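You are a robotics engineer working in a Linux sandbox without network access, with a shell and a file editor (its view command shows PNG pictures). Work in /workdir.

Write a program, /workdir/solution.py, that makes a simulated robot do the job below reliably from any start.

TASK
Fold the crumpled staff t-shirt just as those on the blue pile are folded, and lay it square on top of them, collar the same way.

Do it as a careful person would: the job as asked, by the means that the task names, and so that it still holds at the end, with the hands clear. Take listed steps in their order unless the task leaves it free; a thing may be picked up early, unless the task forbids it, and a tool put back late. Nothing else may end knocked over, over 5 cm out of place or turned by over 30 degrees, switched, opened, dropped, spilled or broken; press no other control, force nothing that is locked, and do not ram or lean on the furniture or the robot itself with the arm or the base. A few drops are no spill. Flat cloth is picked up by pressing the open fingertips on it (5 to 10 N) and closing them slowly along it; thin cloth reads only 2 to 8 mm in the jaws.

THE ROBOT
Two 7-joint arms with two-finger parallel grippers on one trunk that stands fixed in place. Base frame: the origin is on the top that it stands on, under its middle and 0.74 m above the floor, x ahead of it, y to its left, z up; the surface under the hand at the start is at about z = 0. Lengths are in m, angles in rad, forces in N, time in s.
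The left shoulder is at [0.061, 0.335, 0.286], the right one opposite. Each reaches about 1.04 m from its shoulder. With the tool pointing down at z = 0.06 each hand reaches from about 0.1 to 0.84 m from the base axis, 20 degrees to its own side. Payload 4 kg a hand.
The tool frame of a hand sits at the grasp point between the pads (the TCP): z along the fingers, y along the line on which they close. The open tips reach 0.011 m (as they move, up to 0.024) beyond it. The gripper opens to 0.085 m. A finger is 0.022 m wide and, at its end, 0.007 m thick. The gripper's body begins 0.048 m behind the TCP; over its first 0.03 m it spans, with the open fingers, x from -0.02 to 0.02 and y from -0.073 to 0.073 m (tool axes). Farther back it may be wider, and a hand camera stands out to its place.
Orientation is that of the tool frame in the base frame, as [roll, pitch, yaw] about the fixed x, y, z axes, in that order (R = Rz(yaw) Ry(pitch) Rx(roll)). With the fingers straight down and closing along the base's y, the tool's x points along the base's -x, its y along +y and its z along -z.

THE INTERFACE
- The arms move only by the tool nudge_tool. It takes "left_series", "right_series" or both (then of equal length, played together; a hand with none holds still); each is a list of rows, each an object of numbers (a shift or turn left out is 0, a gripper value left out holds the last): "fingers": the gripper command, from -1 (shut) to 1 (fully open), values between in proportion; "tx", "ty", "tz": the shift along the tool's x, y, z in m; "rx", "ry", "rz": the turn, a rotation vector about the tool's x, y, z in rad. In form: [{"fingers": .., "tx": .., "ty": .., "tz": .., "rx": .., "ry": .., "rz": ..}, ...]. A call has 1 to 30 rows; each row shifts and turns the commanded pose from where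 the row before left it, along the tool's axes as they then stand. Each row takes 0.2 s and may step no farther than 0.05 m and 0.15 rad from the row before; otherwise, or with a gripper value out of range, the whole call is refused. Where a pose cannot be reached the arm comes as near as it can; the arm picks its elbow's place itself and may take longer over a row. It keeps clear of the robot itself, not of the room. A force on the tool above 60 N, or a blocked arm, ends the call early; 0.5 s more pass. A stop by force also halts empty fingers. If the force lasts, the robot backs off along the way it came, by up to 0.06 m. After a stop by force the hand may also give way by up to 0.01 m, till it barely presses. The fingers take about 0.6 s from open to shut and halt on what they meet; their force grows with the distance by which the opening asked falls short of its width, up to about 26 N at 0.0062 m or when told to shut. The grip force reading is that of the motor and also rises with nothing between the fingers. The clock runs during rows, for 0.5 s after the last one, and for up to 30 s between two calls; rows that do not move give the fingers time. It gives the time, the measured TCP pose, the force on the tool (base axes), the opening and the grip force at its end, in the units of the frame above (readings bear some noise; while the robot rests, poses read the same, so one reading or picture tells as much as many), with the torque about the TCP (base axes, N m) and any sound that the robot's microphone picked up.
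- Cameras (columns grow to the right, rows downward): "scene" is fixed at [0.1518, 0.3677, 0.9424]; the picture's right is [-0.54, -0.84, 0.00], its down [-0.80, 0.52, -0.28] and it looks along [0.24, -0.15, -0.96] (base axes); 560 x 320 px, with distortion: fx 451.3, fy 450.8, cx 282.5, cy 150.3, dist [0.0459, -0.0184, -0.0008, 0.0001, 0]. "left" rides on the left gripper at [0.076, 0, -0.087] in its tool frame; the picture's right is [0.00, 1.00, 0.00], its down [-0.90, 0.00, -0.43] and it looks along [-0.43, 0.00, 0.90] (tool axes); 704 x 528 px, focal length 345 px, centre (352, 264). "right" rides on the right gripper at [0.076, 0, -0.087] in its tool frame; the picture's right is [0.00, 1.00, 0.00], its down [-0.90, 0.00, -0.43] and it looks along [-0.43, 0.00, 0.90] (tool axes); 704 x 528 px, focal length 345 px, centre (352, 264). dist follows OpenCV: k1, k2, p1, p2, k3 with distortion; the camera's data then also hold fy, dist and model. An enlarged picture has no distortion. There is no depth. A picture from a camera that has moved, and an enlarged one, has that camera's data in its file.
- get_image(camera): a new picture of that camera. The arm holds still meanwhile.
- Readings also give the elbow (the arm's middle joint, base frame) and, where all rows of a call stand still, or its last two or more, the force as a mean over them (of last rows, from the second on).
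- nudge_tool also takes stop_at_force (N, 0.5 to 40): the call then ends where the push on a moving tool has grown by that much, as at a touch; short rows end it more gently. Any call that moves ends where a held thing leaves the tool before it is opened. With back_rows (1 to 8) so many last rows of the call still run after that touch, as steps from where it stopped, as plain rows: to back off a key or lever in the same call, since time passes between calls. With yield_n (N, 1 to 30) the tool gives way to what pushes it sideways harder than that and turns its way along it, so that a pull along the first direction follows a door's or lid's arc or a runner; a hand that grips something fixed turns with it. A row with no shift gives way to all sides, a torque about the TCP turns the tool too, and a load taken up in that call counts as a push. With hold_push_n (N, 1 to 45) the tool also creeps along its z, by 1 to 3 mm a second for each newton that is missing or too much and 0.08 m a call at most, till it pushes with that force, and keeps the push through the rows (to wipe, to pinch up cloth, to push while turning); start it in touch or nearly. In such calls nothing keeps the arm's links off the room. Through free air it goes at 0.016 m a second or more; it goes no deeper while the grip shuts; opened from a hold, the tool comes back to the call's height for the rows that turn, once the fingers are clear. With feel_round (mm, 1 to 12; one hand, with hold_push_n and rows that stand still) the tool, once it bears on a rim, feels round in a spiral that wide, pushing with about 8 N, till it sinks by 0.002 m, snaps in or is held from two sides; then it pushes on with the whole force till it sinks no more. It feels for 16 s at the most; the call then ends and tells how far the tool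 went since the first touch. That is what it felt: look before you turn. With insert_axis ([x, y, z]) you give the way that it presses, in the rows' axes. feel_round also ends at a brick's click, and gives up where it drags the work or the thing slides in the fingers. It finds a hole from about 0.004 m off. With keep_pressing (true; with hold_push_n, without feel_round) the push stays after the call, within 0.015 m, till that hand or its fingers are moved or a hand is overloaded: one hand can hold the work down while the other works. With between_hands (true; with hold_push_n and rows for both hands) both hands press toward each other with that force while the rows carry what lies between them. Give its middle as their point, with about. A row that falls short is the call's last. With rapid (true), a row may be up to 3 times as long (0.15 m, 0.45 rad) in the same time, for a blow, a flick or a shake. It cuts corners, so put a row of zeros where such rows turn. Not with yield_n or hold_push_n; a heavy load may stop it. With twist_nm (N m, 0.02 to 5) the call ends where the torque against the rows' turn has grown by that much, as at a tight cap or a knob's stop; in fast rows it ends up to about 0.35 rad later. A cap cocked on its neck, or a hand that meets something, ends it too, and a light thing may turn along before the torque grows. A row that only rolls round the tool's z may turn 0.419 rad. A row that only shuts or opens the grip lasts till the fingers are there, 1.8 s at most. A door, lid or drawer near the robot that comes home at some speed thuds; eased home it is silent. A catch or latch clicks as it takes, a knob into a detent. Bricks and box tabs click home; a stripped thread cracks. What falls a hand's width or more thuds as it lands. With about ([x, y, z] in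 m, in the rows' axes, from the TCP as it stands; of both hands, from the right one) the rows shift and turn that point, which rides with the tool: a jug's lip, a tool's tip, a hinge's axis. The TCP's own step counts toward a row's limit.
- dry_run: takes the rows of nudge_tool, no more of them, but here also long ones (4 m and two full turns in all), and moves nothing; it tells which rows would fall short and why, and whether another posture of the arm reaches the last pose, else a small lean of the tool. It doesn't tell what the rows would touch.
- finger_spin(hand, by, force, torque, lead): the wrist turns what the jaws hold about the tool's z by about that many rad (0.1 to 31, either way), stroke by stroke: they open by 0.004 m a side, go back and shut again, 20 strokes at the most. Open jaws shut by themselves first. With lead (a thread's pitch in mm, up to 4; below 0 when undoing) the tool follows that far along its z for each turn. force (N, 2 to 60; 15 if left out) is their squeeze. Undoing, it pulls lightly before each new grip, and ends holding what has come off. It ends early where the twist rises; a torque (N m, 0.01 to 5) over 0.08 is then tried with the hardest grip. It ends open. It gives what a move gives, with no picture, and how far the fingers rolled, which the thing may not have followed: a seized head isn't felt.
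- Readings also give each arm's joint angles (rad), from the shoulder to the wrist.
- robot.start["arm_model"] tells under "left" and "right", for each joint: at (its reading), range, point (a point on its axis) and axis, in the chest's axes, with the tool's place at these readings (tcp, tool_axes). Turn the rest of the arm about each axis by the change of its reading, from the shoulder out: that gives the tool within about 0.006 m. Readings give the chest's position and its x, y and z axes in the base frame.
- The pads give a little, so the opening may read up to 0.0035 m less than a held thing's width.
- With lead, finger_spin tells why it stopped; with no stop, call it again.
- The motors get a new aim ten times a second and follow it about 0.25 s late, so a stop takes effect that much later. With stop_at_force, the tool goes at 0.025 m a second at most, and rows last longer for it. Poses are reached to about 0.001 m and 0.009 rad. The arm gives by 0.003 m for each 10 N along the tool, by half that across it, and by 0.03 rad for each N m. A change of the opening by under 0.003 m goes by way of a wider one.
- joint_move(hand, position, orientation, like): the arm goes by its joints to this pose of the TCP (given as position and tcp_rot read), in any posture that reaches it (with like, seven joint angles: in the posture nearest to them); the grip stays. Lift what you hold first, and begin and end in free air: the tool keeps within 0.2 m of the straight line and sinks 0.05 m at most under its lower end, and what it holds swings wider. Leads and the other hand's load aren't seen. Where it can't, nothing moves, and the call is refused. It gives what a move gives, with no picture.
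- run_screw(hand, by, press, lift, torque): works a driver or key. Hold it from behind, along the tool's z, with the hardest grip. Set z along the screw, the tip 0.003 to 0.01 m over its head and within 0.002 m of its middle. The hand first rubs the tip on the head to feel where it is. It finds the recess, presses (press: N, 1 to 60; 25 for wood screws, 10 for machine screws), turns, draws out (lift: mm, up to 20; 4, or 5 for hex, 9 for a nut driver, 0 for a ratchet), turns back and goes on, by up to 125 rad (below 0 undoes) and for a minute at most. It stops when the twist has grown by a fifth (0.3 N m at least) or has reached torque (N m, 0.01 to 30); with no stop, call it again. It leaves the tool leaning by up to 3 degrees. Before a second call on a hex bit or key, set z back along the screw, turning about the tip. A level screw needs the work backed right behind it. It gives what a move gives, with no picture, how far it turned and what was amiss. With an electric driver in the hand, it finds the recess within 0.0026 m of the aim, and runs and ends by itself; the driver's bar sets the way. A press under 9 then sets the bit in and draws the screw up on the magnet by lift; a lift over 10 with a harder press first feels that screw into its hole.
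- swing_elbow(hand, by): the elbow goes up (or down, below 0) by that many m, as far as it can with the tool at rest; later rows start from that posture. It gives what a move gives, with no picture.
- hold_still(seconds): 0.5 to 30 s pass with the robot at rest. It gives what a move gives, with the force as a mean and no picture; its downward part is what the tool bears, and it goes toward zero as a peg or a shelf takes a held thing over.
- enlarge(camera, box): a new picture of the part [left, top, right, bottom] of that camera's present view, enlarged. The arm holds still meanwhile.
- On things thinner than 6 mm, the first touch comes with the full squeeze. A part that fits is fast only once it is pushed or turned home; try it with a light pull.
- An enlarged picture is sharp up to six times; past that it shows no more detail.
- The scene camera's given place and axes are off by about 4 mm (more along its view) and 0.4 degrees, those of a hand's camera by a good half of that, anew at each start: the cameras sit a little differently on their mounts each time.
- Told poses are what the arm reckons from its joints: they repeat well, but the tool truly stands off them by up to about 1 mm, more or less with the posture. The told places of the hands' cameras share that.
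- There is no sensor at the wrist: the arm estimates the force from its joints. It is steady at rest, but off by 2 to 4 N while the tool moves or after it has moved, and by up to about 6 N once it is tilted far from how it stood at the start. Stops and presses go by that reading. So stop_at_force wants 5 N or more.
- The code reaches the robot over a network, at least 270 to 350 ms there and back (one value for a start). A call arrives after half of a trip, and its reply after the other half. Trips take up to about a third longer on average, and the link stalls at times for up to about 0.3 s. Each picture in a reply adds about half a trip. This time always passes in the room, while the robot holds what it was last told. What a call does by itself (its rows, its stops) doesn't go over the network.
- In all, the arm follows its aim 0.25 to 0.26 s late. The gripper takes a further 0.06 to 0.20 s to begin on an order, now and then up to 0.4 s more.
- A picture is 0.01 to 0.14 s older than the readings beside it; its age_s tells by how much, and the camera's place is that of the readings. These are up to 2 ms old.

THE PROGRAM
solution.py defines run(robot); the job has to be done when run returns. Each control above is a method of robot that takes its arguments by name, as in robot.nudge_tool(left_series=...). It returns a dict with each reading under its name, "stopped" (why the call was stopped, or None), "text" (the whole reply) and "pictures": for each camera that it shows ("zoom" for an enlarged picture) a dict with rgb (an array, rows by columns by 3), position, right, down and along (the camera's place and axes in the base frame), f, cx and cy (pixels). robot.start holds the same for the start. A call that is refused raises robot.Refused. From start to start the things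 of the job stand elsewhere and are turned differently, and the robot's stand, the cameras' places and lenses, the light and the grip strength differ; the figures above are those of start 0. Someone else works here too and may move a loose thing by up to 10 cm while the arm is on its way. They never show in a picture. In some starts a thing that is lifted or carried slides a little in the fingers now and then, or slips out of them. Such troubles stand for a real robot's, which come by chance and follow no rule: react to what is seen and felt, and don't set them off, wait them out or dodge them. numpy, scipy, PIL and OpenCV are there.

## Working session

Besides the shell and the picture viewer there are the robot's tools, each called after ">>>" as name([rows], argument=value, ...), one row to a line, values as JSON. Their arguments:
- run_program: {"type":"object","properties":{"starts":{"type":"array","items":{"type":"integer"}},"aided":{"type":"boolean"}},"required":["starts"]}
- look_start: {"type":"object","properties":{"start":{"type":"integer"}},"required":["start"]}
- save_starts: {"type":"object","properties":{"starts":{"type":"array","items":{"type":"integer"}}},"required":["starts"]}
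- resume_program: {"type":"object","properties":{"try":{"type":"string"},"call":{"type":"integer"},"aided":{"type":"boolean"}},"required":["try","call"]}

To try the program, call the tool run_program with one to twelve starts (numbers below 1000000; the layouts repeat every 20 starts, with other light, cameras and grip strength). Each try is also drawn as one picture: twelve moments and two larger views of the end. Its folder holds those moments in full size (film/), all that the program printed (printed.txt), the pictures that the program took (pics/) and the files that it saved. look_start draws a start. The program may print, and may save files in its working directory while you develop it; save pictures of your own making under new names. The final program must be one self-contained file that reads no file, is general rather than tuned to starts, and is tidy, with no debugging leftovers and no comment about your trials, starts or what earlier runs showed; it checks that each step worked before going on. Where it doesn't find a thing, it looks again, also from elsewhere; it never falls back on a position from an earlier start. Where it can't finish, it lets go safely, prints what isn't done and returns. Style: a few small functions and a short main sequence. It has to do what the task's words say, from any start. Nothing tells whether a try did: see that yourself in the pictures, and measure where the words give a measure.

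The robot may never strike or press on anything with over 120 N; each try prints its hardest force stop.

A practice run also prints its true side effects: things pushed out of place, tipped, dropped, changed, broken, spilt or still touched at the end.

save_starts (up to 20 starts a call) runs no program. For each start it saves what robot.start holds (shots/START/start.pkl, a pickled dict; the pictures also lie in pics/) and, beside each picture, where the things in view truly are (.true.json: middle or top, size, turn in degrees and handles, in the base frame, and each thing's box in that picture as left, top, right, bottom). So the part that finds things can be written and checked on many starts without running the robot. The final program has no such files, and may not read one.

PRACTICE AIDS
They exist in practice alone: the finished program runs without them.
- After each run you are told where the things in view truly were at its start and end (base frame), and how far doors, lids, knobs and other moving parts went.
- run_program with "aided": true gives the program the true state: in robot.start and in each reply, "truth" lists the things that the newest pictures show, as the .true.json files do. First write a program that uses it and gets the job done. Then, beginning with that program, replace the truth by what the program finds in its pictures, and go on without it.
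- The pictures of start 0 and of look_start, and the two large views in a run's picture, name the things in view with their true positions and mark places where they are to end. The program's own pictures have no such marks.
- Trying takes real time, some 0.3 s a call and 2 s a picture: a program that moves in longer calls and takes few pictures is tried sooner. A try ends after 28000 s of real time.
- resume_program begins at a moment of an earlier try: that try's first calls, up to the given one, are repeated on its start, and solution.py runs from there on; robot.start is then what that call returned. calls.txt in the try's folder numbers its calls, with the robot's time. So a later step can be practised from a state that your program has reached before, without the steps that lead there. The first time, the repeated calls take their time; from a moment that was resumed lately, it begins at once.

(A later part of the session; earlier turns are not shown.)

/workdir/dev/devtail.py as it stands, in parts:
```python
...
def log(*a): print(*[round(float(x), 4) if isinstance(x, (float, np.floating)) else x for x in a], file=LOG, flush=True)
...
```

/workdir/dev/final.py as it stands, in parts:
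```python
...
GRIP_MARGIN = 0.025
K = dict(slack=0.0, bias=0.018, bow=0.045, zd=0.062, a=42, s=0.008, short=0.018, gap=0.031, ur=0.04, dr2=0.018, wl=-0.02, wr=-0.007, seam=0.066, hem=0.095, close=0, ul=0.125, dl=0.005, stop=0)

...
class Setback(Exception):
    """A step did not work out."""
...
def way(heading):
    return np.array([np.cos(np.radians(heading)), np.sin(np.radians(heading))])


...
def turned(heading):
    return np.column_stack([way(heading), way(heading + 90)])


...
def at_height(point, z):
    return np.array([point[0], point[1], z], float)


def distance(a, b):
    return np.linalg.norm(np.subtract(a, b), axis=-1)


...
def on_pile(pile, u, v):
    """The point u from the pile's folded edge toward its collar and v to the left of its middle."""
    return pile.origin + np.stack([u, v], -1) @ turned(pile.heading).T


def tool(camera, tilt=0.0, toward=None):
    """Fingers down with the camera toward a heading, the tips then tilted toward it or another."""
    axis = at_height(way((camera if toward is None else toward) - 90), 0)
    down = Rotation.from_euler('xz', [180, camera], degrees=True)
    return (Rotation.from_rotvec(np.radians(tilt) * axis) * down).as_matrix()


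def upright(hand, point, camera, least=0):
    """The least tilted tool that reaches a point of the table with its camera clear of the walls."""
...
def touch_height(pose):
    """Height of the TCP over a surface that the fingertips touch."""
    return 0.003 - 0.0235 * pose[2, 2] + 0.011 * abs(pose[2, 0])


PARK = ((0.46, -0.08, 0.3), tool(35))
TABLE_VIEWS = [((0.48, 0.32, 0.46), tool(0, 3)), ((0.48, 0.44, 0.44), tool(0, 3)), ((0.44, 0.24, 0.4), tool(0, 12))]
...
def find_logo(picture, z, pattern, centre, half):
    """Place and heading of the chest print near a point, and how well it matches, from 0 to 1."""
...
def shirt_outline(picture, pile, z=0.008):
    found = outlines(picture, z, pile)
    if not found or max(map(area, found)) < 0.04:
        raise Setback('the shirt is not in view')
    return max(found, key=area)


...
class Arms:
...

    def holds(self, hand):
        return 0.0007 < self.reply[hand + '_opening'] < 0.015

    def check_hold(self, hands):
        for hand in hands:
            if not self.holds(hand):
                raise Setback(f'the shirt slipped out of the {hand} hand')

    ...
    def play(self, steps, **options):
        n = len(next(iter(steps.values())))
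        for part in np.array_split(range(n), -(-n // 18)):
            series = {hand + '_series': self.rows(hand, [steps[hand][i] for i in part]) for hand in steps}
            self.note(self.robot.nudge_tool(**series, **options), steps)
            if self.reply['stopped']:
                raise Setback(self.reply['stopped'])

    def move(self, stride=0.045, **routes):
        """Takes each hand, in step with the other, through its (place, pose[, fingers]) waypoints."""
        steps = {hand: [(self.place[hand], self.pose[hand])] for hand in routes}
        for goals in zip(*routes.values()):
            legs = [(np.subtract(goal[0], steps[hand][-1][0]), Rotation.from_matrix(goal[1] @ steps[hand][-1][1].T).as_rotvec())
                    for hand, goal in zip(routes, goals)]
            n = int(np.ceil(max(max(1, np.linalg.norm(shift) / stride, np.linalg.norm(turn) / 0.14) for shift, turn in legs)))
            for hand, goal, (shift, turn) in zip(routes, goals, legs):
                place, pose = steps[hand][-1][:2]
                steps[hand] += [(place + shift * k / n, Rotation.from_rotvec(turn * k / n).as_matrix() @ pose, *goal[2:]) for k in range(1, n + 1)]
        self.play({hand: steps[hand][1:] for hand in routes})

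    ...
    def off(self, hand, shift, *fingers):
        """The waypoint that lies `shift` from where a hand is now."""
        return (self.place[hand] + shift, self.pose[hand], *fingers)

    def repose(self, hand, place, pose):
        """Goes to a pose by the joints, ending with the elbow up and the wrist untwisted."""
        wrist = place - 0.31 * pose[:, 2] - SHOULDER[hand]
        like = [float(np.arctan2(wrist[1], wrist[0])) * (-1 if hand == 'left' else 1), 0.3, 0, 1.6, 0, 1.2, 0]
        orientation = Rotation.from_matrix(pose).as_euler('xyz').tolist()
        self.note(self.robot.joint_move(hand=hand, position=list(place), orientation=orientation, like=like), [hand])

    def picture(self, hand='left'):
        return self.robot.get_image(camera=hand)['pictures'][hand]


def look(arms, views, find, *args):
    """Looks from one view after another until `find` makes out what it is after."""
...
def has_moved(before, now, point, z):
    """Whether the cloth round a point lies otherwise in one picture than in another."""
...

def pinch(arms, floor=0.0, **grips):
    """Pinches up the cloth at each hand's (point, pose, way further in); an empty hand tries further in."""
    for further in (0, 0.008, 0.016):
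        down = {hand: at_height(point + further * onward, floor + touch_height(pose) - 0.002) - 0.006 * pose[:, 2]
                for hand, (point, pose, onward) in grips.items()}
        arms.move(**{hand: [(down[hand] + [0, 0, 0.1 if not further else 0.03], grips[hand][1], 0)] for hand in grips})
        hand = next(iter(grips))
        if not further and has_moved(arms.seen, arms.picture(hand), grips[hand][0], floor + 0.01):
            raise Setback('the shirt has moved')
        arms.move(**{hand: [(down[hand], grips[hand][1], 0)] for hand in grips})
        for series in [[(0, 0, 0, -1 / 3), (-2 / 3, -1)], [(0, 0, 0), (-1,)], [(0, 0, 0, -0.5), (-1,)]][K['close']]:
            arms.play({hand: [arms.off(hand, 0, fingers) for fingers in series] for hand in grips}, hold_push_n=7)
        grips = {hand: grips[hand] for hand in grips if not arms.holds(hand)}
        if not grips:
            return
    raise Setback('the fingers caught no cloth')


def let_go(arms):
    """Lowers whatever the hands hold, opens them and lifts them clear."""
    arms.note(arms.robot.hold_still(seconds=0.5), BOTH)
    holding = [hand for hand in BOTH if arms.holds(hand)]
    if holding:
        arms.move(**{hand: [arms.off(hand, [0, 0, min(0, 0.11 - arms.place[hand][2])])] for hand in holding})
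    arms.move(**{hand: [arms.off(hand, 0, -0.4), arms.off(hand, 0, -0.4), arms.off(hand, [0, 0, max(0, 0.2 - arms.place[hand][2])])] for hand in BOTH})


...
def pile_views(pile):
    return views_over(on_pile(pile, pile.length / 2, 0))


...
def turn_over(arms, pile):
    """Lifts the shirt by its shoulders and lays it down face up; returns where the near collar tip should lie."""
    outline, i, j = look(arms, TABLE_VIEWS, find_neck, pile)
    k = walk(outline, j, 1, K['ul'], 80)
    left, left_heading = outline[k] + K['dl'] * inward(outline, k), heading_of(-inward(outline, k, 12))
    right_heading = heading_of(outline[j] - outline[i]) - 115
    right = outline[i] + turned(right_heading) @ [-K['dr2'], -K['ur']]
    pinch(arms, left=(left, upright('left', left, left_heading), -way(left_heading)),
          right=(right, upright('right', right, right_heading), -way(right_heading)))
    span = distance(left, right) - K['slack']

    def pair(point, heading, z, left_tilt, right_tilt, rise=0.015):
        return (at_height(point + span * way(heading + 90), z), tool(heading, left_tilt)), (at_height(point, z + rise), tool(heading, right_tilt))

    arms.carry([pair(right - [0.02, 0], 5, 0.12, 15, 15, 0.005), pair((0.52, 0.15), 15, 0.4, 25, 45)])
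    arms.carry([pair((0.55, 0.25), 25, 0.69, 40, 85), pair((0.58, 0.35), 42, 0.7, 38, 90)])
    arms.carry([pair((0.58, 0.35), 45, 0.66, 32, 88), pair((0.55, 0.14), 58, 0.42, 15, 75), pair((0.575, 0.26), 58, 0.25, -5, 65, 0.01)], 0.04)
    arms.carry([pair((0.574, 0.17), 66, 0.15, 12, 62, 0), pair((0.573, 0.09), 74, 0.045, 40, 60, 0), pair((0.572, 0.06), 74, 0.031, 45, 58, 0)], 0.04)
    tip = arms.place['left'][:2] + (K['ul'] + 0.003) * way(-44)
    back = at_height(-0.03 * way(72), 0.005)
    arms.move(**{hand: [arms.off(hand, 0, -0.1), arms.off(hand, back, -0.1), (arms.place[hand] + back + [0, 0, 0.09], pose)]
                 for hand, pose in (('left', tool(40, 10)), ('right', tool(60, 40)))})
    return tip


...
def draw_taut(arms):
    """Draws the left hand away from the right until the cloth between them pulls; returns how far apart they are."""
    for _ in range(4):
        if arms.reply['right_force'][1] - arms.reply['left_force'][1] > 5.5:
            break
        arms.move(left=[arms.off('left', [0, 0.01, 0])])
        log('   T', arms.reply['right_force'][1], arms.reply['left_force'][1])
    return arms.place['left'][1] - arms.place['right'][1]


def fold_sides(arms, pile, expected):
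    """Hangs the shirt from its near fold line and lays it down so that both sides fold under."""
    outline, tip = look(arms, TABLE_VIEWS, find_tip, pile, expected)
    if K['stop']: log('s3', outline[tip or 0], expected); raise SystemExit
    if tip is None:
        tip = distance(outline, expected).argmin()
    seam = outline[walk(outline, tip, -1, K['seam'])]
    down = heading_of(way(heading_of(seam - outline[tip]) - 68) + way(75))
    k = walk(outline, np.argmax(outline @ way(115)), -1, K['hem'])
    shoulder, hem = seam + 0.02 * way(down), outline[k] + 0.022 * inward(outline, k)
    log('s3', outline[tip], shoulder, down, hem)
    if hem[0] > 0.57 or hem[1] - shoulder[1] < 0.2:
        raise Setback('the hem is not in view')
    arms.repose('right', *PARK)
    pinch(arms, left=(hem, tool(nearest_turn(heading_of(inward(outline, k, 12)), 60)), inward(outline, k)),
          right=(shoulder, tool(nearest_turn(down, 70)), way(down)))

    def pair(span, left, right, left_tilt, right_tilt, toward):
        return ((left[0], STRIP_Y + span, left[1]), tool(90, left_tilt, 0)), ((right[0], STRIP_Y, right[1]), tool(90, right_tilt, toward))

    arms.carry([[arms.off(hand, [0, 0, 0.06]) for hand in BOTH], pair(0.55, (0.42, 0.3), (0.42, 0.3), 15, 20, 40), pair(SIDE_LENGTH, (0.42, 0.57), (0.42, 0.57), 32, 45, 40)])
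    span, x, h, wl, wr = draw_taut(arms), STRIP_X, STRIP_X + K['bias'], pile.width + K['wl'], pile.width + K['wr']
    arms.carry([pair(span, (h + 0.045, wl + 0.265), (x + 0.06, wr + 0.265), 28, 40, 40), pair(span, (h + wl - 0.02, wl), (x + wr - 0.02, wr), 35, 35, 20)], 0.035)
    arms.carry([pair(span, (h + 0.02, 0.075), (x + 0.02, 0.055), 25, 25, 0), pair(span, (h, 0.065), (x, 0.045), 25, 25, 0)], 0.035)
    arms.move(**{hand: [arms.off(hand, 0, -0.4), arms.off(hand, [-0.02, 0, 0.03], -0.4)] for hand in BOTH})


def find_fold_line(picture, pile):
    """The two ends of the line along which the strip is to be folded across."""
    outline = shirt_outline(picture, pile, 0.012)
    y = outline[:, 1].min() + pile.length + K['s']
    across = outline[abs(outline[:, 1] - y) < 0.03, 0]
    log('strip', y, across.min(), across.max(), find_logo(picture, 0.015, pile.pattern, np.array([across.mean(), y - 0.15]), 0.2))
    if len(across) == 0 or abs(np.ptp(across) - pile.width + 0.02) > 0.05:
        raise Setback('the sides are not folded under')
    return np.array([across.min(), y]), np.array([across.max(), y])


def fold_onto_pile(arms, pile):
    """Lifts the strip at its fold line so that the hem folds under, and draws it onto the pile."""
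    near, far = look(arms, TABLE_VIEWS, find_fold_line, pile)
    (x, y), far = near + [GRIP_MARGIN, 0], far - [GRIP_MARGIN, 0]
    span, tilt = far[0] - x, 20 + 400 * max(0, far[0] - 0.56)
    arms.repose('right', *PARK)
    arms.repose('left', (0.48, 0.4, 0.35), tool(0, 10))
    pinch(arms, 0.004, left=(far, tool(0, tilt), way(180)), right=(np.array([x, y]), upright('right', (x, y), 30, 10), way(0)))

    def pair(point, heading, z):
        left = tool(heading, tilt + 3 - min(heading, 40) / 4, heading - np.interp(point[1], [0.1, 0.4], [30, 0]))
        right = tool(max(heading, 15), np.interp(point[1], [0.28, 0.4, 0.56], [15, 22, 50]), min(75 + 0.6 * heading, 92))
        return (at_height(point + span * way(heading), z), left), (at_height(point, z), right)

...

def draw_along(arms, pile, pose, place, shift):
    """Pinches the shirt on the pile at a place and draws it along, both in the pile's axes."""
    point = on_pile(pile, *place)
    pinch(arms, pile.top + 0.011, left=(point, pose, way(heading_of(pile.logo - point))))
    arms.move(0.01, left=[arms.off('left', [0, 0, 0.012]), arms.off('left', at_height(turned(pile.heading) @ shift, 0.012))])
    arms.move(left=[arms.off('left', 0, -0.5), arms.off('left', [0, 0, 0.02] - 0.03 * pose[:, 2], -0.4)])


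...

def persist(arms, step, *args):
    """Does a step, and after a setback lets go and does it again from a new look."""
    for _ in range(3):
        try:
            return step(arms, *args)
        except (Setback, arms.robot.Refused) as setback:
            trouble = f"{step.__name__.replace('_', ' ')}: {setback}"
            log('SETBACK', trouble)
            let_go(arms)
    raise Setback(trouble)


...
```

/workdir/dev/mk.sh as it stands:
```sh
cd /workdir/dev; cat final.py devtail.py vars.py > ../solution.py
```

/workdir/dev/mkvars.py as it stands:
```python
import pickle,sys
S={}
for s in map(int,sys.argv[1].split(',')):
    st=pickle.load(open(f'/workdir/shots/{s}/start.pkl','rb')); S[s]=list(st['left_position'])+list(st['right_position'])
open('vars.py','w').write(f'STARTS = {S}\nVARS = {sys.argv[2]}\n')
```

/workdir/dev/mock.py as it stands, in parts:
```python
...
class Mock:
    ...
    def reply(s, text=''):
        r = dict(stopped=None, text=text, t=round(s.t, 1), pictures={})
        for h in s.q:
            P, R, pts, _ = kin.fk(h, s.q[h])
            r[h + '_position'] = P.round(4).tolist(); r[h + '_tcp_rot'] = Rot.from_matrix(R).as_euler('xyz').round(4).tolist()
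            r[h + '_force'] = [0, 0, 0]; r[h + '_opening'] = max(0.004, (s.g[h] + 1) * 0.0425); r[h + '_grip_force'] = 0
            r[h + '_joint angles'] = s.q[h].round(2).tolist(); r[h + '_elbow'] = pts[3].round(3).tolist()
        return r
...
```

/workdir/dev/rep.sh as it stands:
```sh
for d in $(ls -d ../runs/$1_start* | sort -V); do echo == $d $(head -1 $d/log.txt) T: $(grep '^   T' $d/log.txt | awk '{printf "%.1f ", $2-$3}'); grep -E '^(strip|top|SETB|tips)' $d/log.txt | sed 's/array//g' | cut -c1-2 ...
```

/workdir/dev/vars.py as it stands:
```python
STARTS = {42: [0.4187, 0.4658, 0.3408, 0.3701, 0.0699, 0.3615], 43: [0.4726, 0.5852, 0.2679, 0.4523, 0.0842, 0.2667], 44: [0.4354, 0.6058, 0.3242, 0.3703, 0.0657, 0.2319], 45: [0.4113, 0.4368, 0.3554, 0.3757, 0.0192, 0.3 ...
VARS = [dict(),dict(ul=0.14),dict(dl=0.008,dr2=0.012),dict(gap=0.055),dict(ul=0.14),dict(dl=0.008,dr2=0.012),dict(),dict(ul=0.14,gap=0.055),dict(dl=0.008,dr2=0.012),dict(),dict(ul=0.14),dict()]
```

View /workdir/dev/o.png

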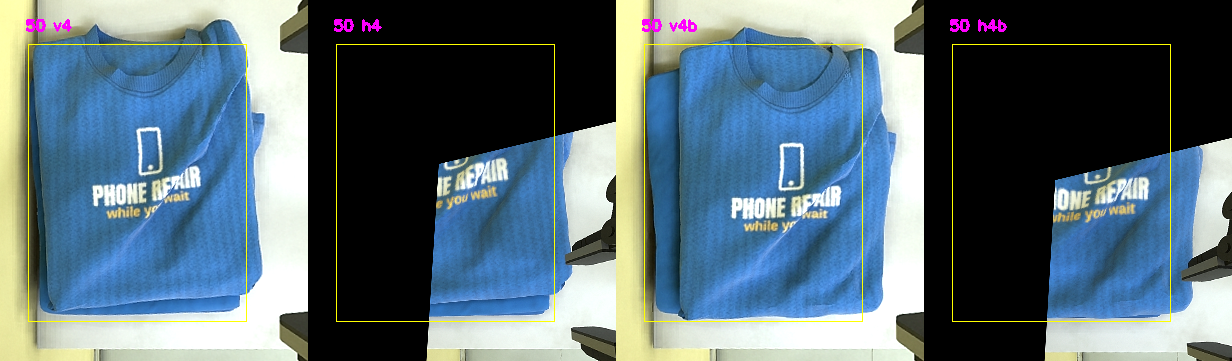

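```bash
cd /workdir/dev && for s in 44 33 42 46; do echo $s; sed -n '/^s3/,/pic v3\|SETBACK/p' ../runs/020_start$s/log.txt | sed 's/q \[[^]]*\]//g' | grep -v '^   T\|^moved\|pic\|repose\|look' | cut -c1-200 | head -13; done; cat mock.py mock2.py
```

```text
44
s3 [0.3896 0.0634] [0.3346 0.1146] 79.3919 [0.4193 0.5035]
  [pinch/fold_sides] real 929 t 102.3 | l [0.4193, 0.5054, 0.1326] F [0.6, 1.3, 0.7] o 0.042  | r [0.3347, 0.1149, 0.1314] F [-0.5, -1.5, 0.3] o 0.0424  
  [pinch/fold_sides] real 941 t 104.5 | l [0.4189, 0.5038, 0.0304] F [0.7, 1.1, 1.1] o 0.042  | r [0.3346, 0.114, 0.0301] F [-0.3, -1.1, 0.3] o 0.0424  
  [pinch/fold_sides] real 972 t 106.7 | l [0.4201, 0.5035, 0.0272] F [2.5, 0.3, 7.1] o 0.0288  | r [0.3357, 0.115, 0.0256] F [-0.3, -1.2, 6.2] o 0.028  
  [pinch/fold_sides] real 1119 t 113.5 | l [0.4198, 0.5039, 0.0279] F [1.5, 0.6, 6.8] o 0.0068  | r [0.3356, 0.1152, 0.0262] F [-0.3, -0.3, 6.8] o 0.006  
  [fold_sides/<module>] real 1204 t 117.4 | l [0.4208, 0.621, 0.5663] F [1.8, 0.8, 1.8] o 0.004  | r [0.4222, 0.0225, 0.5659] F [-2.3, -0.2, -0.2] o 0.0052  
  [draw_taut/fold_sides] real 1218 t 118.4 | l [0.421, 0.6309, 0.5665] F [1.9, -1.4, 1.0] o 0.004  
  [draw_taut/fold_sides] real 1233 t 119.4 | l [0.4208, 0.6404, 0.5666] F [1.6, -0.6, 0.7] o 0.004  
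  [draw_taut/fold_sides] real 1246 t 120.4 | l [0.4209, 0.651, 0.5664] F [1.8, -1.3, 1.5] o 0.004  
  [draw_taut/fold_sides] real 1287 t 122.1 | l [0.4206, 0.6623, 0.565] F [2.3, 2.0, 0.3] o 0.004  stopped in row 1 (right hand): the held thing left the tool; the commanded pose is now the measured on
SETBACK fold sides: stopped in row 1 (right hand): the held thing left the tool; the commanded pose is now the measured one
33
s3 [0.3928 0.0571] [0.341  0.1126] 77.21 [0.4026 0.4995]
  [pinch/fold_sides] real 853 t 105.0 | l [0.4031, 0.4994, 0.1307] F [-0.4, 0.1, 0.4] o 0.0429  | r [0.3412, 0.1116, 0.1311] F [-0.4, -0.6, -2.5] o 0.0422  
  [pinch/fold_sides] real 878 t 107.9 | l [0.4022, 0.5006, 0.0313] F [0.7, 0.4, -0.3] o 0.0429  | r [0.3422, 0.1123, 0.0309] F [0.3, -1.5, -1.4] o 0.0422  
  [pinch/fold_sides] real 932 t 110.5 | l [0.4049, 0.501, 0.0268] F [2.3, -0.6, 7.4] o 0.0262  | r [0.3427, 0.1141, 0.0259] F [-0.9, -0.8, 7.4] o 0.0259  
  [pinch/fold_sides] real 1041 t 117.2 | l [0.4043, 0.5011, 0.0271] F [1.4, 0.5, 6.8] o 0.0051  | r [0.3426, 0.1143, 0.0262] F [-0.3, 0.5, 7.9] o 0.0048  
  [fold_sides/<module>] real 1132 t 121.0 | l [0.4204, 0.6185, 0.5663] F [0.0, -1.9, -0.6] o 0.0048  | r [0.4205, 0.0226, 0.5641] F [-0.8, -2.0, -1.0] o 0.0032  
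  [draw_taut/fold_sides] real 1147 t 122.1 | l [0.42, 0.6288, 0.5665] F [-0.1, 0.2, -1.3] o 0.0048  
  [draw_taut/fold_sides] real 1161 t 123.2 | l [0.4209, 0.6384, 0.5667] F [-1.2, 0.1, -3.1] o 0.0048  
  [draw_taut/fold_sides] real 1175 t 124.2 | l [0.4201, 0.6487, 0.5658] F [0.3, -2.2, -1.7] o 0.0048  
  [draw_taut/fold_sides] real 1188 t 125.2 | l [0.4211, 0.6585, 0.5663] F [-0.4, -1.3, -1.3] o 0.0048  
  [fold_sides/<module>] real 1239 t 128.5 | l [0.5841, 0.656, 0.266] F [0.5, -1.7, -0.9] o 0.0048  | r [0.5783, 0.0206, 0.2809] F [-0.1, 0.3, -1.4] o 0.0032  
  [fold_sides/<module>] real 1305 t 131.6 | l [0.3383, 0.6562, 0.0631] F [0.3, -2.9, -0.9] o 0.0048  | r [0.3214, 0.0191, 0.0443] F [2.7, 3.3, -0.7] o 0.0032  
  [fold_sides/<module>] real 1351 t 133.2 | l [0.318, 0.6585, 0.0948] F [0.5, 0.8, -0.9] o 0.0256  | r [0.3009, 0.0188, 0.0747] F [0.6, -0.2, -1.8] o 0.0253  
42
s3 [0.3851 0.0555] [0.3407 0.1178] 73.1667 [0.4281 0.4748]
  [pinch/fold_sides] real 941 t 108.6 | l [0.4285, 0.474, 0.1311] F [0.3, -0.5, 0.2] o 0.0424  | r [0.3412, 0.1182, 0.1325] F [-1.7, -0.3, 0.8] o 0.0428  
  [pinch/fold_sides] real 962 t 111.4 | l [0.4277, 0.4751, 0.03] F [0.8, 0.6, 1.1] o 0.0424  | r [0.3389, 0.1182, 0.0306] F [0.3, -1.0, -0.7] o 0.0424  
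  [pinch/fold_sides] real 1002 t 113.6 | l [0.4298, 0.475, 0.0264] F [2.1, 0.1, 6.1] o 0.026  | r [0.3404, 0.1199, 0.0259] F [-1.6, -1.5, 8.2] o 0.0252  
  [pinch/fold_sides] real 1130 t 120.0 | l [0.429, 0.4749, 0.0268] F [1.5, 1.0, 6.7] o 0.0041  | r [0.3402, 0.1196, 0.0264] F [-1.2, 0.5, 5.7] o 0.0032  
  [fold_sides/<module>] real 1222 t 124.7 | l [0.4218, 0.6202, 0.5659] F [0.1, 1.6, -1.9] o 0.0041  | r [0.4192, 0.019, 0.5664] F [1.8, -1.0, 0.5] o 0.0032  
  [draw_taut/fold_sides] real 1235 t 125.8 | l [0.4214, 0.6304, 0.5658] F [0.0, -0.2, -0.6] o 0.0041  
  [draw_taut/fold_sides] real 1250 t 126.8 | l [0.4212, 0.6404, 0.5663] F [0.8, 0.0, -0.4] o 0.0041  
  [draw_taut/fold_sides] real 1270 t 127.8 | l [0.4213, 0.6501, 0.5657] F [-1.1, -0.4, 0.1] o 0.0041  
  [draw_taut/fold_sides] real 1289 t 128.8 | l [0.4219, 0.6608, 0.5662] F [0.5, -1.3, 0.0] o 0.0041  
  [fold_sides/<module>] real 1362 t 132.1 | l [0.5822, 0.6618, 0.2635] F [-0.3, 0.1, -0.4] o 0.0041  | r [0.576, 0.0212, 0.2771] F [-1.9, 0.3, 0.4] o 0.0032  
  [fold_sides/<module>] real 1426 t 135.2 | l [0.3375, 0.661, 0.0651] F [1.2, -1.7, 0.5] o 0.0041  | r [0.3202, 0.0193, 0.0453] F [1.5, 0.9, 2.6] o 0.0032  
  [fold_sides/<module>] real 1458 t 136.8 | l [0.3178, 0.6623, 0.0958] F [0.8, 1.4, -0.4] o 0.0252  | r [0.3001, 0.0184, 0.0758] F [0.9, -2.1, 0.3] o 0.0252  
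46
s3 [0.3898 0.0546] [0.3367 0.1079] 78.2525 [0.3953 0.5044]
  [pinch/fold_sides] real 936 t 105.4 | l [0.395, 0.505, 0.1302] F [-1.3, -0.7, 1.2] o 0.0432  | r [0.337, 0.1075, 0.1293] F [1.5, -0.6, -1.6] o 0.0428  
  [pinch/fold_sides] real 946 t 107.4 | l [0.3951, 0.5037, 0.0308] F [-0.2, 0.5, -0.1] o 0.0432  | r [0.3369, 0.1086, 0.031] F [1.7, -2.3, -0.2] o 0.0428  
  [pinch/fold_sides] real 990 t 109.8 | l [0.3974, 0.5043, 0.0262] F [1.7, 0.1, 6.7] o 0.0281  | r [0.3369, 0.1097, 0.026] F [-1.3, -1.9, 8.6] o 0.0272  
  [pinch/fold_sides] real 1049 t 112.2 | l [0.3967, 0.5045, 0.0269] F [-0.2, 0.0, 8.8] o 0.0041  | r [0.3379, 0.1093, 0.0266] F [-0.8, -1.9, 8.0] o 0.0041  
  [fold_sides/<module>] real 1138 t 116.0 | l [0.4206, 0.6222, 0.5652] F [0.0, -0.1, -0.9] o 0.0036  | r [0.4235, 0.0239, 0.564] F [-0.1, 0.1, -3.0] o 0.0041  
  [draw_taut/fold_sides] real 1153 t 117.0 | l [0.4209, 0.6332, 0.5648] F [0.3, -0.3, 0.1] o 0.0036  
  [draw_taut/fold_sides] real 1167 t 118.0 | l [0.4208, 0.6425, 0.5649] F [-1.1, -1.0, -1.4] o 0.0036  
  [draw_taut/fold_sides] real 1181 t 119.1 | l [0.4208, 0.6525, 0.5649] F [-0.4, -2.6, -0.3] o 0.0036  
  [draw_taut/fold_sides] real 1195 t 120.1 | l [0.421, 0.6622, 0.5651] F [-0.2, -3.3, -0.6] o 0.0036  
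  [fold_sides/<module>] real 1254 t 123.5 | l [0.5848, 0.6571, 0.2638] F [0.0, -3.5, -0.7] o 0.0036  | r [0.5772, 0.0208, 0.2796] F [-0.4, 2.3, 0.1] o 0.0041  
  [fold_sides/<module>] real 1334 t 126.5 | l [0.3374, 0.6574, 0.0658] F [0.6, -4.1, -1.6] o 0.0036  | r [0.3216, 0.0199, 0.0447] F [2.0, 2.8, -0.7] o 0.0041  
  [fold_sides/<module>] real 1380 t 128.3 | l [0.318, 0.6596, 0.0975] F [2.4, 0.1, 1.6] o 0.0257  | r [0.302, 0.0184, 0.0734] F [0.8, -1.4, -1.5] o 0.026  
"""Kinematic stand-in for the robot: checks rows, reach and clearances."""
import sys, pickle, numpy as np, os, copy
sys.path.insert(0, '/workdir/dev')
from scipy.spatial.transform import Rotation as Rot
import kin
def seg(a, b, n=8): return a + np.linspace(0, 1, n)[:, None] * (b - a)
def spheres(h, q):
    P, R, pts, _ = kin.fk(h, q)
    out = [(seg(pts[0] * [1, 1, 0], pts[1], 6), .05, 'base'), (seg(pts[1], pts[3]), .052, 'upper'), (seg(pts[3], pts[5]), .045, 'fore'),
           (seg(pts[5], P - R[:, 2] * .09), .042, 'wrist'), ((P + R @ [.076, 0, -.087])[None], .025, 'cam'), ((P + R @ [.06, 0, -.16])[None], .035, 'vis'),
           ((P + R @ [-.045, 0, -.11])[None], .022, 'plug'), (seg(P - R[:, 2] * .06, P - R[:, 2] * .03, 2), .02, 'finger')]
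    return out
BOXES = dict(mast=((-.08, -.04, 0), (.05, .04, .35)), pole=((-.02, -.02, 0), (.02, .02, 1.5)), bottle=((.19, -.095, 0), (.24, -.045, .12)), rack=((.18, -.3, 0), (.25, -.14, .12)),
             envelopes=((-.02, -.17, 0), (.12, -.06, .25)), shelf=((-1, .7, .42), (-.03, .95, .46)), pile=((0.01, .655, 0), (.38, .945, .04)), tray=((.275, -.36, 0), (.455, -.005, .025)))
UP = float(os.environ.get("UP", 0.07))
SRC = os.environ.get('SRC', '013_start2')
class Refused(Exception): pass
class Mock:
    Refused = Refused; fake = True
    def __init__(s, start=0):
        s.start = pickle.load(open(f'/workdir/shots/{start}/start.pkl', 'rb'))
        s.q = {h: np.array(s.start[h + '_joint angles']) for h in ('left', 'right')}
        s.g = dict(left=1., right=1.); s.t = 0; s.calls = 0; s.verbose = False
    def reply(s, text=''):
        r = dict(stopped=None, text=text, t=round(s.t, 1), pictures={})
        for h in s.q:
            P, R, pts, _ = kin.fk(h, s.q[h])
            r[h + '_position'] = P.round(4).tolist(); r[h + '_tcp_rot'] = Rot.from_matrix(R).as_euler('xyz').round(4).tolist()
            r[h + '_force'] = [0, 0, 0]; r[h + '_opening'] = max(0.004, (s.g[h] + 1) * 0.0425); r[h + '_grip_force'] = 0
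            r[h + '_joint angles'] = s.q[h].round(2).tolist(); r[h + '_elbow'] = pts[3].round(3).tolist()
        return r
    def check(s, warn):
        S = {h: spheres(h, s.q[h]) for h in s.q}
        for h in S:
            for p, r, name in S[h]:
                for k, d in (('wallx', .645 - p[:, 0].max() - r), ('wally', .945 - p[:, 1].max() - r), ('table', p[:, 2].min() - r if name not in ('base', 'finger') else 1)):
                    if d < 0.01: warn[f'{h} {name} {k}'] = min(warn.get(f'{h} {name} {k}', 1), round(d, 3))
        for h in S:
            for p, r, name in S[h]:
                for k, (lo, hi) in BOXES.items():
                    d = np.linalg.norm(np.maximum(0, np.maximum(np.array(lo) - p, p - np.array(hi))), axis=1).min() - r
                    if d < 0.01 and name != 'base': warn[f'{h} {name} {k}'] = min(warn.get(f'{h} {name} {k}', 1), round(d, 3))
            own = {n: (p, r) for p, r, n in S[h]}
            for a in ('wrist', 'cam', 'vis', 'finger'):
                for b in ('base', 'upper'):
                    d = np.linalg.norm(own[a][0][:, None] - own[b][0][None], axis=2).min() - own[a][1] - own[b][1]
                    if d < 0.02: warn[f'{h} {a}-{b}'] = min(warn.get(f'{h} {a}-{b}', 1), round(d, 3))
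            lim = np.array(kin.M[h]['range'])[:, 1]
            for j in range(7):
                if abs(s.q[h][j]) > lim[j] - 0.06: warn[f'{h} j{j + 1}'] = round(s.q[h][j], 2)
            if s.q[h][3] < 0.3: warn[f'{h} straight'] = round(s.q[h][3], 2)
        for p, r, n in S['left']:
            for p2, r2, n2 in S['right']:
                d = np.linalg.norm(p[:, None] - p2[None], axis=2).min() - r - r2
                if d < 0.02: warn[f'L{n}-R{n2}'] = min(warn.get(f'L{n}-R{n2}', 1), round(d, 3))
    def solve(s, h, p, R):
        q = s.q[h].copy(); lim = np.array(kin.M[h]['range'])
        m = 0.3; push = np.clip(lim[:, 0] + m - q, 0, None) - np.clip(q - lim[:, 1] + m, 0, None)
        P, Q, pts, axs = kin.fk(h, q); J = np.vstack([np.cross(axs, P - pts).T, axs.T]); n = np.linalg.svd(J)[2][-1]
        up = np.r_[np.cross(axs[:3], pts[3] - pts[:3])[:, 2], np.zeros(4)]
        q = q + n * np.clip(n @ (0.3 * push + UP * up), -.1, .1)
        return kin.ik(h, p, R, q)
    def nudge_tool(s, left_series=None, right_series=None, rapid=False, **kw):
        ser = {h: v for h, v in (('left', left_series), ('right', right_series)) if v}
        n = len(next(iter(ser.values()))); assert all(len(v) == n for v in ser.values()) and 1 <= n <= 30, n
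        pose = {h: kin.fk(h, s.q[h])[:2] for h in ser}; warn = {}; s.calls += 1
        for i in range(n):
            for h in ser:
                row = ser[h][i]; p, R = pose[h]
                t = np.array([row.get(k, 0) for k in ('tx', 'ty', 'tz')]); w = np.array([row.get(k, 0) for k in ('rx', 'ry', 'rz')])
                k = 3 if rapid else 1
                if np.linalg.norm(t) > .05 * k or (np.linalg.norm(w) > .15 * k and not (np.linalg.norm(w[:2]) < 1e-6 and abs(w[2]) < .419)): raise Refused(f'row too long {h} {i} {t} {w}')
                if 'fingers' in row: assert -1 <= row['fingers'] <= 1; s.g[h] = row['fingers']
                pose[h] = p, R = p + R @ t, R @ Rot.from_rotvec(w).as_matrix()
                s.q[h], e = s.solve(h, p, R)
                if e > .003: warn[f'{h} SHORT'] = max(warn.get(f'{h} SHORT', 0), round(e, 3))
            s.check(warn)
        s.t += n * .2 + .85
        if warn: print('   WARN call', s.calls, {k: float(v) for k, v in warn.items()})
        return s.reply()
    def joint_move(s, hand, position, orientation, like=None):
        R = Rot.from_euler('xyz', orientation).as_matrix(); best = None; ref = np.array(like if like is not None else s.q[hand])
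        for k in range(20):
            q, e = kin.ik(hand, np.array(position), R, ref + (k > 0) * np.random.randn(7) * .7)
            if e < .002 and (best is None or np.abs(q - ref).sum() < np.abs(best - ref).sum()): best = q
        if best is None: raise Refused('joint_move')
        s.q[hand] = best; s.t += 3; s.calls += 1
        return s.reply()
    def hold_still(s, seconds): s.t += seconds; s.calls += 1; return s.reply()
    def swing_elbow(s, hand, by):
        s.calls += 1; s.t += 2; p, R, pts, _ = kin.fk(hand, s.q[hand]); z0 = pts[3, 2]
        for _ in range(60):
            P, Q, pts, axs = kin.fk(hand, s.q[hand]); n = np.linalg.svd(np.vstack([np.cross(axs, P - pts).T, axs.T]))[2][-1]
            slope = n @ np.r_[np.cross(axs[:3], pts[3] - pts[:3])[:, 2], np.zeros(4)]
            if abs(slope) < 0.003 or abs(pts[3, 2] - z0) > abs(by): break
            s.q[hand], _ = kin.ik(hand, p, R, s.q[hand] + n * 0.05 * np.sign(slope * by))
        return s.reply()
    def get_image(s, camera):
        import glob, cv2
        from viz import load, project
        f, names = sys._getframe(), []
        while f: names.append(f.f_code.co_name); f = f.f_back
        get = lambda tag: load(glob.glob(f'/workdir/runs/{SRC}/p_{tag}_*.pkl')[0])
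        P, R = kin.fk(camera, s.q[camera])[:2]
        if 'survey_pile' in names and P[1] < 0.6 or 'bring_round' in names: pic = get('v0')
        elif 'turn_over' in names: pic = get('v1')
        elif 'fold_sides' in names: pic = get('v2')
        elif 'fold_onto_pile' in names: pic = get('v3')
        elif 'square_up' in names: s.n4 = getattr(s, 'n4', 0) + 1; pic = get('v4' if s.n4 < 3 else 'v5')
        else:
            pic = get('pile'); new = dict(pic, position=pic['position'] + [P[0] - .19, 0, 0]); Q = np.array([[0, .6, .039], [.4, .6, .039], [.4, 1, .039], [0, 1, .039]])
            new['rgb'] = cv2.warpPerspective(pic['rgb'], cv2.getPerspectiveTransform(*[project(p, Q).astype(np.float32) for p in (pic, new)]), (704, 528)); pic = new
        r = s.reply(); r['pictures'] = {camera: pic}; s.t += .5; s.calls += 1; return r
if __name__ == '__main__':
    os.makedirs('/tmp/mock', exist_ok=True); os.chdir('/tmp/mock')
    import warnings; warnings.simplefilter('ignore')
    src = open('/workdir/solution.py').read()
    for st in sys.argv[1:]:
        print('=== start', st); ns = {}; exec(src, ns); m = Mock(int(st)); ns['run'](m); print('sim time', round(m.t))
from mock import *
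os.chdir('/tmp/mock'); import warnings; warnings.simplefilter('ignore')
src=open('/workdir/solution.py').read()
for top in [(0.01,-0.16,0.03,0.03,3),(0.01,-0.2,0.08,0.03,3),(-0.05,-0.14,0,0.03,3),(0.07,-0.14,0,0.03,3)]:
    print(top); ns={}; exec(src,ns); ns['measure_top']=lambda *a:ns['Top'](*top); ns['has_moved']=lambda *a:False; m=Mock(42); ns['run'](m)
```

```bash
cd /workdir/dev && cp final.py old/final_020.py && python3 - <<'EOF'
s=open('final.py').read()
def rep(a,b):
    global s
    assert s.count(a)==1,(s.count(a),a); s=s.replace(a,b)
rep("K = dict(slack=0.0, bias=0.018, bow=0.045, zd=0.062, a=42, s=0.008, short=0.018, gap=0.031, ur=0.04, dr2=0.018, wl=-0.02, wr=-0.007, seam=0.066, hem=0.095, close=0, ul=0.125, dl=0.005, stop=0)",
    "K = dict(bias=0.016, bow=0.045, zd=0.062, a=42, s=0.008, short=0.018, gap=0.031, ur=0.04, dr2=0.018, wl=-0.02, wr=-0.007, seam=0.064, hem=0.095, ul=0.125, dl=0.005, least=0.004, wide=0, push=5, lag=0.015)")
rep(" - K['slack']","")
rep("    if K['stop']: log('s3', outline[tip or 0], expected); raise SystemExit\n","")
rep('''    def move(self, stride=0.045, **routes):
        """Takes''','''    def move(self, stride=0.045, push=None, **routes):
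        """Takes''')
rep("        self.play({hand: steps[hand][1:] for hand in routes})","        self.play({hand: steps[hand][1:] for hand in routes}, **({'hold_push_n': push} if push else {}))")
a=s.index("def pinch("); b=s.index("def let_go(")
s=s[:a]+'''def pinch(arms, floor=0.0, thick=0.0, wide=0, **grips):
    """Pinches up the cloth at each hand's (point, pose, way further in).

    A hand that is empty, or a left hand with less than `thick` in it, tries again further in.
    """
    hands = list(grips)
    for further in (0, 0.005, 0.012):
        down = {hand: at_height(point + further * onward, floor + touch_height(pose) - 0.002) - 0.006 * pose[:, 2]
                for hand, (point, pose, onward) in grips.items()}
        if further:
            arms.move(**{hand: [arms.off(hand, 0, wide)] for hand in grips})
        arms.move(**{hand: [(down[hand] + [0, 0, 0.03 if further else 0.1], grips[hand][1], wide)] for hand in grips})
        if not further and has_moved(arms.seen, arms.picture(hands[0]), grips[hands[0]][0], floor + 0.01):
            raise Setback('the shirt has moved')
        arms.move(**{hand: [(down[hand], grips[hand][1], wide)] for hand in grips})
        for series in (wide, wide, wide, *[0] * (wide > 0), -1 / 3), (-2 / 3, -1):
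            arms.play({hand: [arms.off(hand, 0, fingers) for fingers in series] for hand in grips}, hold_push_n=7)
        grips = {hand: grips[hand] for hand in grips if not arms.holds(hand, thick * (hand == 'left'))}
        if not grips:
            break
    arms.check_hold(hands)


'''+s[b:]
rep('''    def holds(self, hand):
        return 0.0007 < self.reply[hand + '_opening'] < 0.015''','''    def holds(self, hand, thick=0.0):
        return max(thick, 0.0007) < self.reply[hand + '_opening'] < 0.015''')
rep("raise Setback(f'the shirt slipped out of the {hand} hand')","raise Setback(f'the {hand} hand holds no cloth')")
rep('''    for _ in range(4):
        if arms.reply['right_force'][1] - arms.reply['left_force'][1] > 5.5:''','''    for _ in range(3):
        if arms.reply['right_force'][1] - arms.reply['left_force'][1] > 5:''')
a=s.index("def find_fold_line("); b=s.index("    def pair(point, heading, z):\n        left = tool(heading, tilt")
s=s[:a]+'''def find_fold_line(picture, pile):
    """The two ends of the line across the strip that brings its hem end under its collar end."""
    outline = shirt_outline(picture, pile, 0.012)
    x, along = outline[:, 0], outline[:, 1] - outline[:, 1].min()
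    shoulder, middle, hem = (x[abs(along - at) < 0.015] for at in (0.08, pile.length + K['s'], 0.6))
    if len(hem) == 0 or abs(np.ptp(middle) - pile.width + 0.02) > 0.05:
        raise Setback('the sides are not folded under')
    slant = np.clip((hem.min() - shoulder.min() - K['lag']) / 0.52, -0.07, 0.07) * np.ptp(middle) / 2
    y = outline[:, 1].min() + pile.length + K['s']
    log('strip', y, middle.min(), middle.max(), 'slant', slant, shoulder.min() - middle.min(), hem.min() - middle.min(), find_logo(picture, 0.015, pile.pattern, np.array([middle.mean(), y - 0.15]), 0.2))
    return np.array([middle.min() + GRIP_MARGIN, y + slant]), np.array([middle.max() - GRIP_MARGIN, y - slant])


def fold_onto_pile(arms, pile):
    """Lifts the strip at its fold line so that the hem folds under, and draws it onto the pile."""
    near, far = look(arms, TABLE_VIEWS, find_fold_line, pile)
    (x, y), span, tilt = near, distance(near, far), 20 + 400 * max(0, far[0] - 0.56)
    arms.repose('right', *PARK)
    arms.repose('left', (0.48, 0.4, 0.35), tool(0, 10))
    pinch(arms, 0.004, K['least'], K['wide'], left=(far, tool(0, tilt), way(180)), right=(near, upright('right', near, 30, 10), way(0)))

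'''+s[b:]
a=s.index("def draw_along("); b=s.index("def persist(")
s=s[:a]+'''def slide(arms, pile, pose, fingers, place, shift):
    """Presses the fingertips on the shirt on the pile at a place and slides it along, both in the pile's axes."""
    down = at_height(on_pile(pile, *place), pile.top + 0.013 + touch_height(pose))
    arms.move(left=[(down + [0, 0, 0.06], pose, fingers), (down, pose)])
    arms.move(push=K['push'], left=[arms.off('left', 0)] * 3)
    arms.move(0.004, push=K['push'], left=[arms.off('left', at_height(turned(pile.heading) @ shift, 0))])
    arms.move(left=[arms.off('left', -0.04 * pose[:, 2])])


def square_up(arms, pile):
    """Slides the shirt into line with the pile, which also draws out the ridge left by the move."""
    for pulls in range(4):
        top = look(arms, pile_views(pile), measure_top, pile)
        if pulls == 3:
            break
        if top.aside > 0.016:
            slide(arms, pile, tool(120, 32), 0.2, (top.fold + 0.21, pile.width / 2 - 0.048 - top.aside), (0, top.aside - 0.004))
        elif top.fold < -0.018:
            slide(arms, pile, tool(90, 15), 0.2, (top.fold + 0.25, 0), (-top.fold, 0))
        elif top.fold > 0.016 or (top.ridge > 2.0 and top.fold > -0.008):
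            place = (top.fold + 0.038, max(top.corner + 0.035, 0.025 - pile.width / 2))
            slide(arms, pile, tool(90, 15, 135), -0.4, place, (-np.clip(top.fold, 0.012, 0.06), 0))
        else:
            break


'''+s[b:]
open('final.py','w').write(s)
s=open('mock2.py').read()
EOF
sed -i "s/^def run(robot):\n    key/&/" devtail.py; sh mk.sh; python3 mock.py 42; python3 mock2.py; cat /tmp/mock/log.txt | tail -20 | cut -c1-200
```

```text
=== start 42
sim time 178
(0.01, -0.16, 0.03, 0.03, 3)
(0.01, -0.2, 0.08, 0.03, 3)
(-0.05, -0.14, 0, 0.03, 3)
(0.07, -0.14, 0, 0.03, 3)
  [look/square_up] real 3 t 146.3 | l [0.1892, 0.7439, 0.39] F [0, 0, 0] o 0.085 q [-0.3, 0.2, 1.2, 1.5, -0.2, 1.4, -0.1] 
  pic v4
  [slide/square_up] real 3 t 149.2 | l [0.1212, 0.696, 0.08] F [0, 0, 0] o 0.025500000000000002 q [-0.6, 0.6, 0.8, 2.2, -0.5, 0.4, 0.2] 
  [slide/square_up] real 3 t 150.7 | l [0.1212, 0.696, 0.08] F [0, 0, 0] o 0.025500000000000002 q [-0.6, 0.6, 0.8, 2.2, -0.5, 0.4, 0.2] 
  [slide/square_up] real 3 t 154.5 | l [0.0612, 0.696, 0.08] F [0, 0, 0] o 0.025500000000000002 q [-0.8, 0.5, 0.7, 2.3, -0.5, 0.3, 0.4] 
  [slide/square_up] real 3 t 155.6 | l [0.0686, 0.6886, 0.1187] F [0, 0, 0] o 0.025500000000000002 q [-0.7, 0.4, 0.9, 2.3, -0.4, 0.4, 0.2] 
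  [look/square_up] real 3 t 158.0 | l [0.1891, 0.744, 0.39] F [0, 0, 0] o 0.085 q [-0.3, 0.2, 1.2, 1.5, -0.2, 1.4, -0.1] 
  pic v4b
  [slide/square_up] real 3 t 160.9 | l [0.1212, 0.6959, 0.08] F [0, 0, 0] o 0.025500000000000002 q [-0.6, 0.6, 0.8, 2.2, -0.5, 0.4, 0.2] 
  [slide/square_up] real 3 t 162.4 | l [0.1212, 0.6959, 0.08] F [0, 0, 0] o 0.025500000000000002 q [-0.6, 0.6, 0.8, 2.2, -0.5, 0.4, 0.2] 
  [slide/square_up] real 3 t 166.2 | l [0.0612, 0.6959, 0.08] F [0, 0, 0] o 0.025500000000000002 q [-0.8, 0.5, 0.7, 2.3, -0.5, 0.3, 0.3] 
  [slide/square_up] real 3 t 167.3 | l [0.0686, 0.6886, 0.1187] F [0, 0, 0] o 0.025500000000000002 q [-0.7, 0.4, 0.9, 2.3, -0.4, 0.4, 0.2] 
  [look/square_up] real 3 t 169.7 | l [0.1891, 0.7439, 0.3899] F [0, 0, 0] o 0.085 q [-0.3, 0.2, 1.2, 1.5, -0.2, 1.4, -0.1] 
  pic v4c
  [slide/square_up] real 3 t 172.7 | l [0.1212, 0.696, 0.0801] F [0, 0, 0] o 0.025500000000000002 q [-0.6, 0.6, 0.8, 2.2, -0.5, 0.4, 0.2] 
  [slide/square_up] real 3 t 174.1 | l [0.1212, 0.696, 0.0801] F [0, 0, 0] o 0.025500000000000002 q [-0.6, 0.6, 0.8, 2.2, -0.5, 0.4, 0.2] 
  [slide/square_up] real 3 t 178.0 | l [0.0612, 0.696, 0.0801] F [0, 0, 0] o 0.025500000000000002 q [-0.8, 0.5, 0.7, 2.3, -0.5, 0.3, 0.3] 
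  [slide/square_up] real 3 t 179.0 | l [0.0686, 0.6886, 0.1187] F [0, 0, 0] o 0.025500000000000002 q [-0.7, 0.4, 0.9, 2.3, -0.4, 0.4, 0.2] 
  [look/square_up] real 3 t 181.5 | l [0.1891, 0.744, 0.39] F [0, 0, 0] o 0.085 q [-0.3, 0.2, 1.2, 1.5, -0.2, 1.4, -0.1] 
  pic v4d
```

>>> save_starts(starts=[54,55,56,57,58,59,61,62,63,64,65,66,67,68,69,70,71,72,73,74])

```text
shots/54: start.pkl, pics/000_scene.true.json, pics/000_right.true.json, pics/000_left.true.json
shots/55: start.pkl, pics/000_scene.true.json, pics/000_right.true.json, pics/000_left.true.json
shots/56: start.pkl, pics/000_scene.true.json, pics/000_right.true.json, pics/000_left.true.json
shots/57: start.pkl, pics/000_scene.true.json, pics/000_right.true.json, pics/000_left.true.json
shots/58: start.pkl, pics/000_scene.true.json, pics/000_right.true.json, pics/000_left.true.json
shots/59: start.pkl, pics/000_scene.true.json, pics/000_right.true.json, pics/000_left.true.json
shots/61: start.pkl, pics/000_scene.true.json, pics/000_right.true.json, pics/000_left.true.json
shots/62: start.pkl, pics/000_scene.true.json, pics/000_right.true.json, pics/000_left.true.json
shots/63: start.pkl, pics/000_scene.true.json, pics/000_right.true.json, pics/000_left.true.json
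shots/64: start.pkl, pics/000_scene.true.json, pics/000_right.true.json, pics/000_left.true.json
shots/65: start.pkl, pics/000_scene.true.json, pics/000_right.true.json, pics/000_left.true.json
shots/66: start.pkl, pics/000_scene.true.json, pics/000_right.true.json, pics/000_left.true.json
shots/67: start.pkl, pics/000_scene.true.json, pics/000_right.true.json, pics/000_left.true.json
shots/68: start.pkl, pics/000_scene.true.json, pics/000_right.true.json, pics/000_left.true.json
shots/69: start.pkl, pics/000_scene.true.json, pics/000_right.true.json, pics/000_left.true.json
shots/70: start.pkl, pics/000_scene.true.json, pics/000_right.true.json, pics/000_left.true.json
shots/71: start.pkl, pics/000_scene.true.json, pics/000_right.true.json, pics/000_left.true.json
shots/72: start.pkl, pics/000_scene.true.json, pics/000_right.true.json, pics/000_left.true.json
shots/73: start.pkl, pics/000_scene.true.json, pics/000_right.true.json, pics/000_left.true.json
shots/74: start.pkl, pics/000_scene.true.json, pics/000_right.true.json, pics/000_left.true.json
```

```bash
cd /workdir/dev && python3 mkvars.py 54,55,56,57,58,59,61,62,63,64,65,66 "[dict(),dict(least=.0055),dict(wide=.3),dict(gap=.055),dict(push=3),dict(least=.0055,push=7),dict(wide=.3,push=3),dict(gap=.055,push=7),dict(),dict(least=.0055),dict(wide=.3),dict(gap=.055,least=.0055,push=3)]" && sh mk.sh && python3 mock.py 55 56
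```

```text
=== start 55
sim time 178
=== start 56
sim time 179
```

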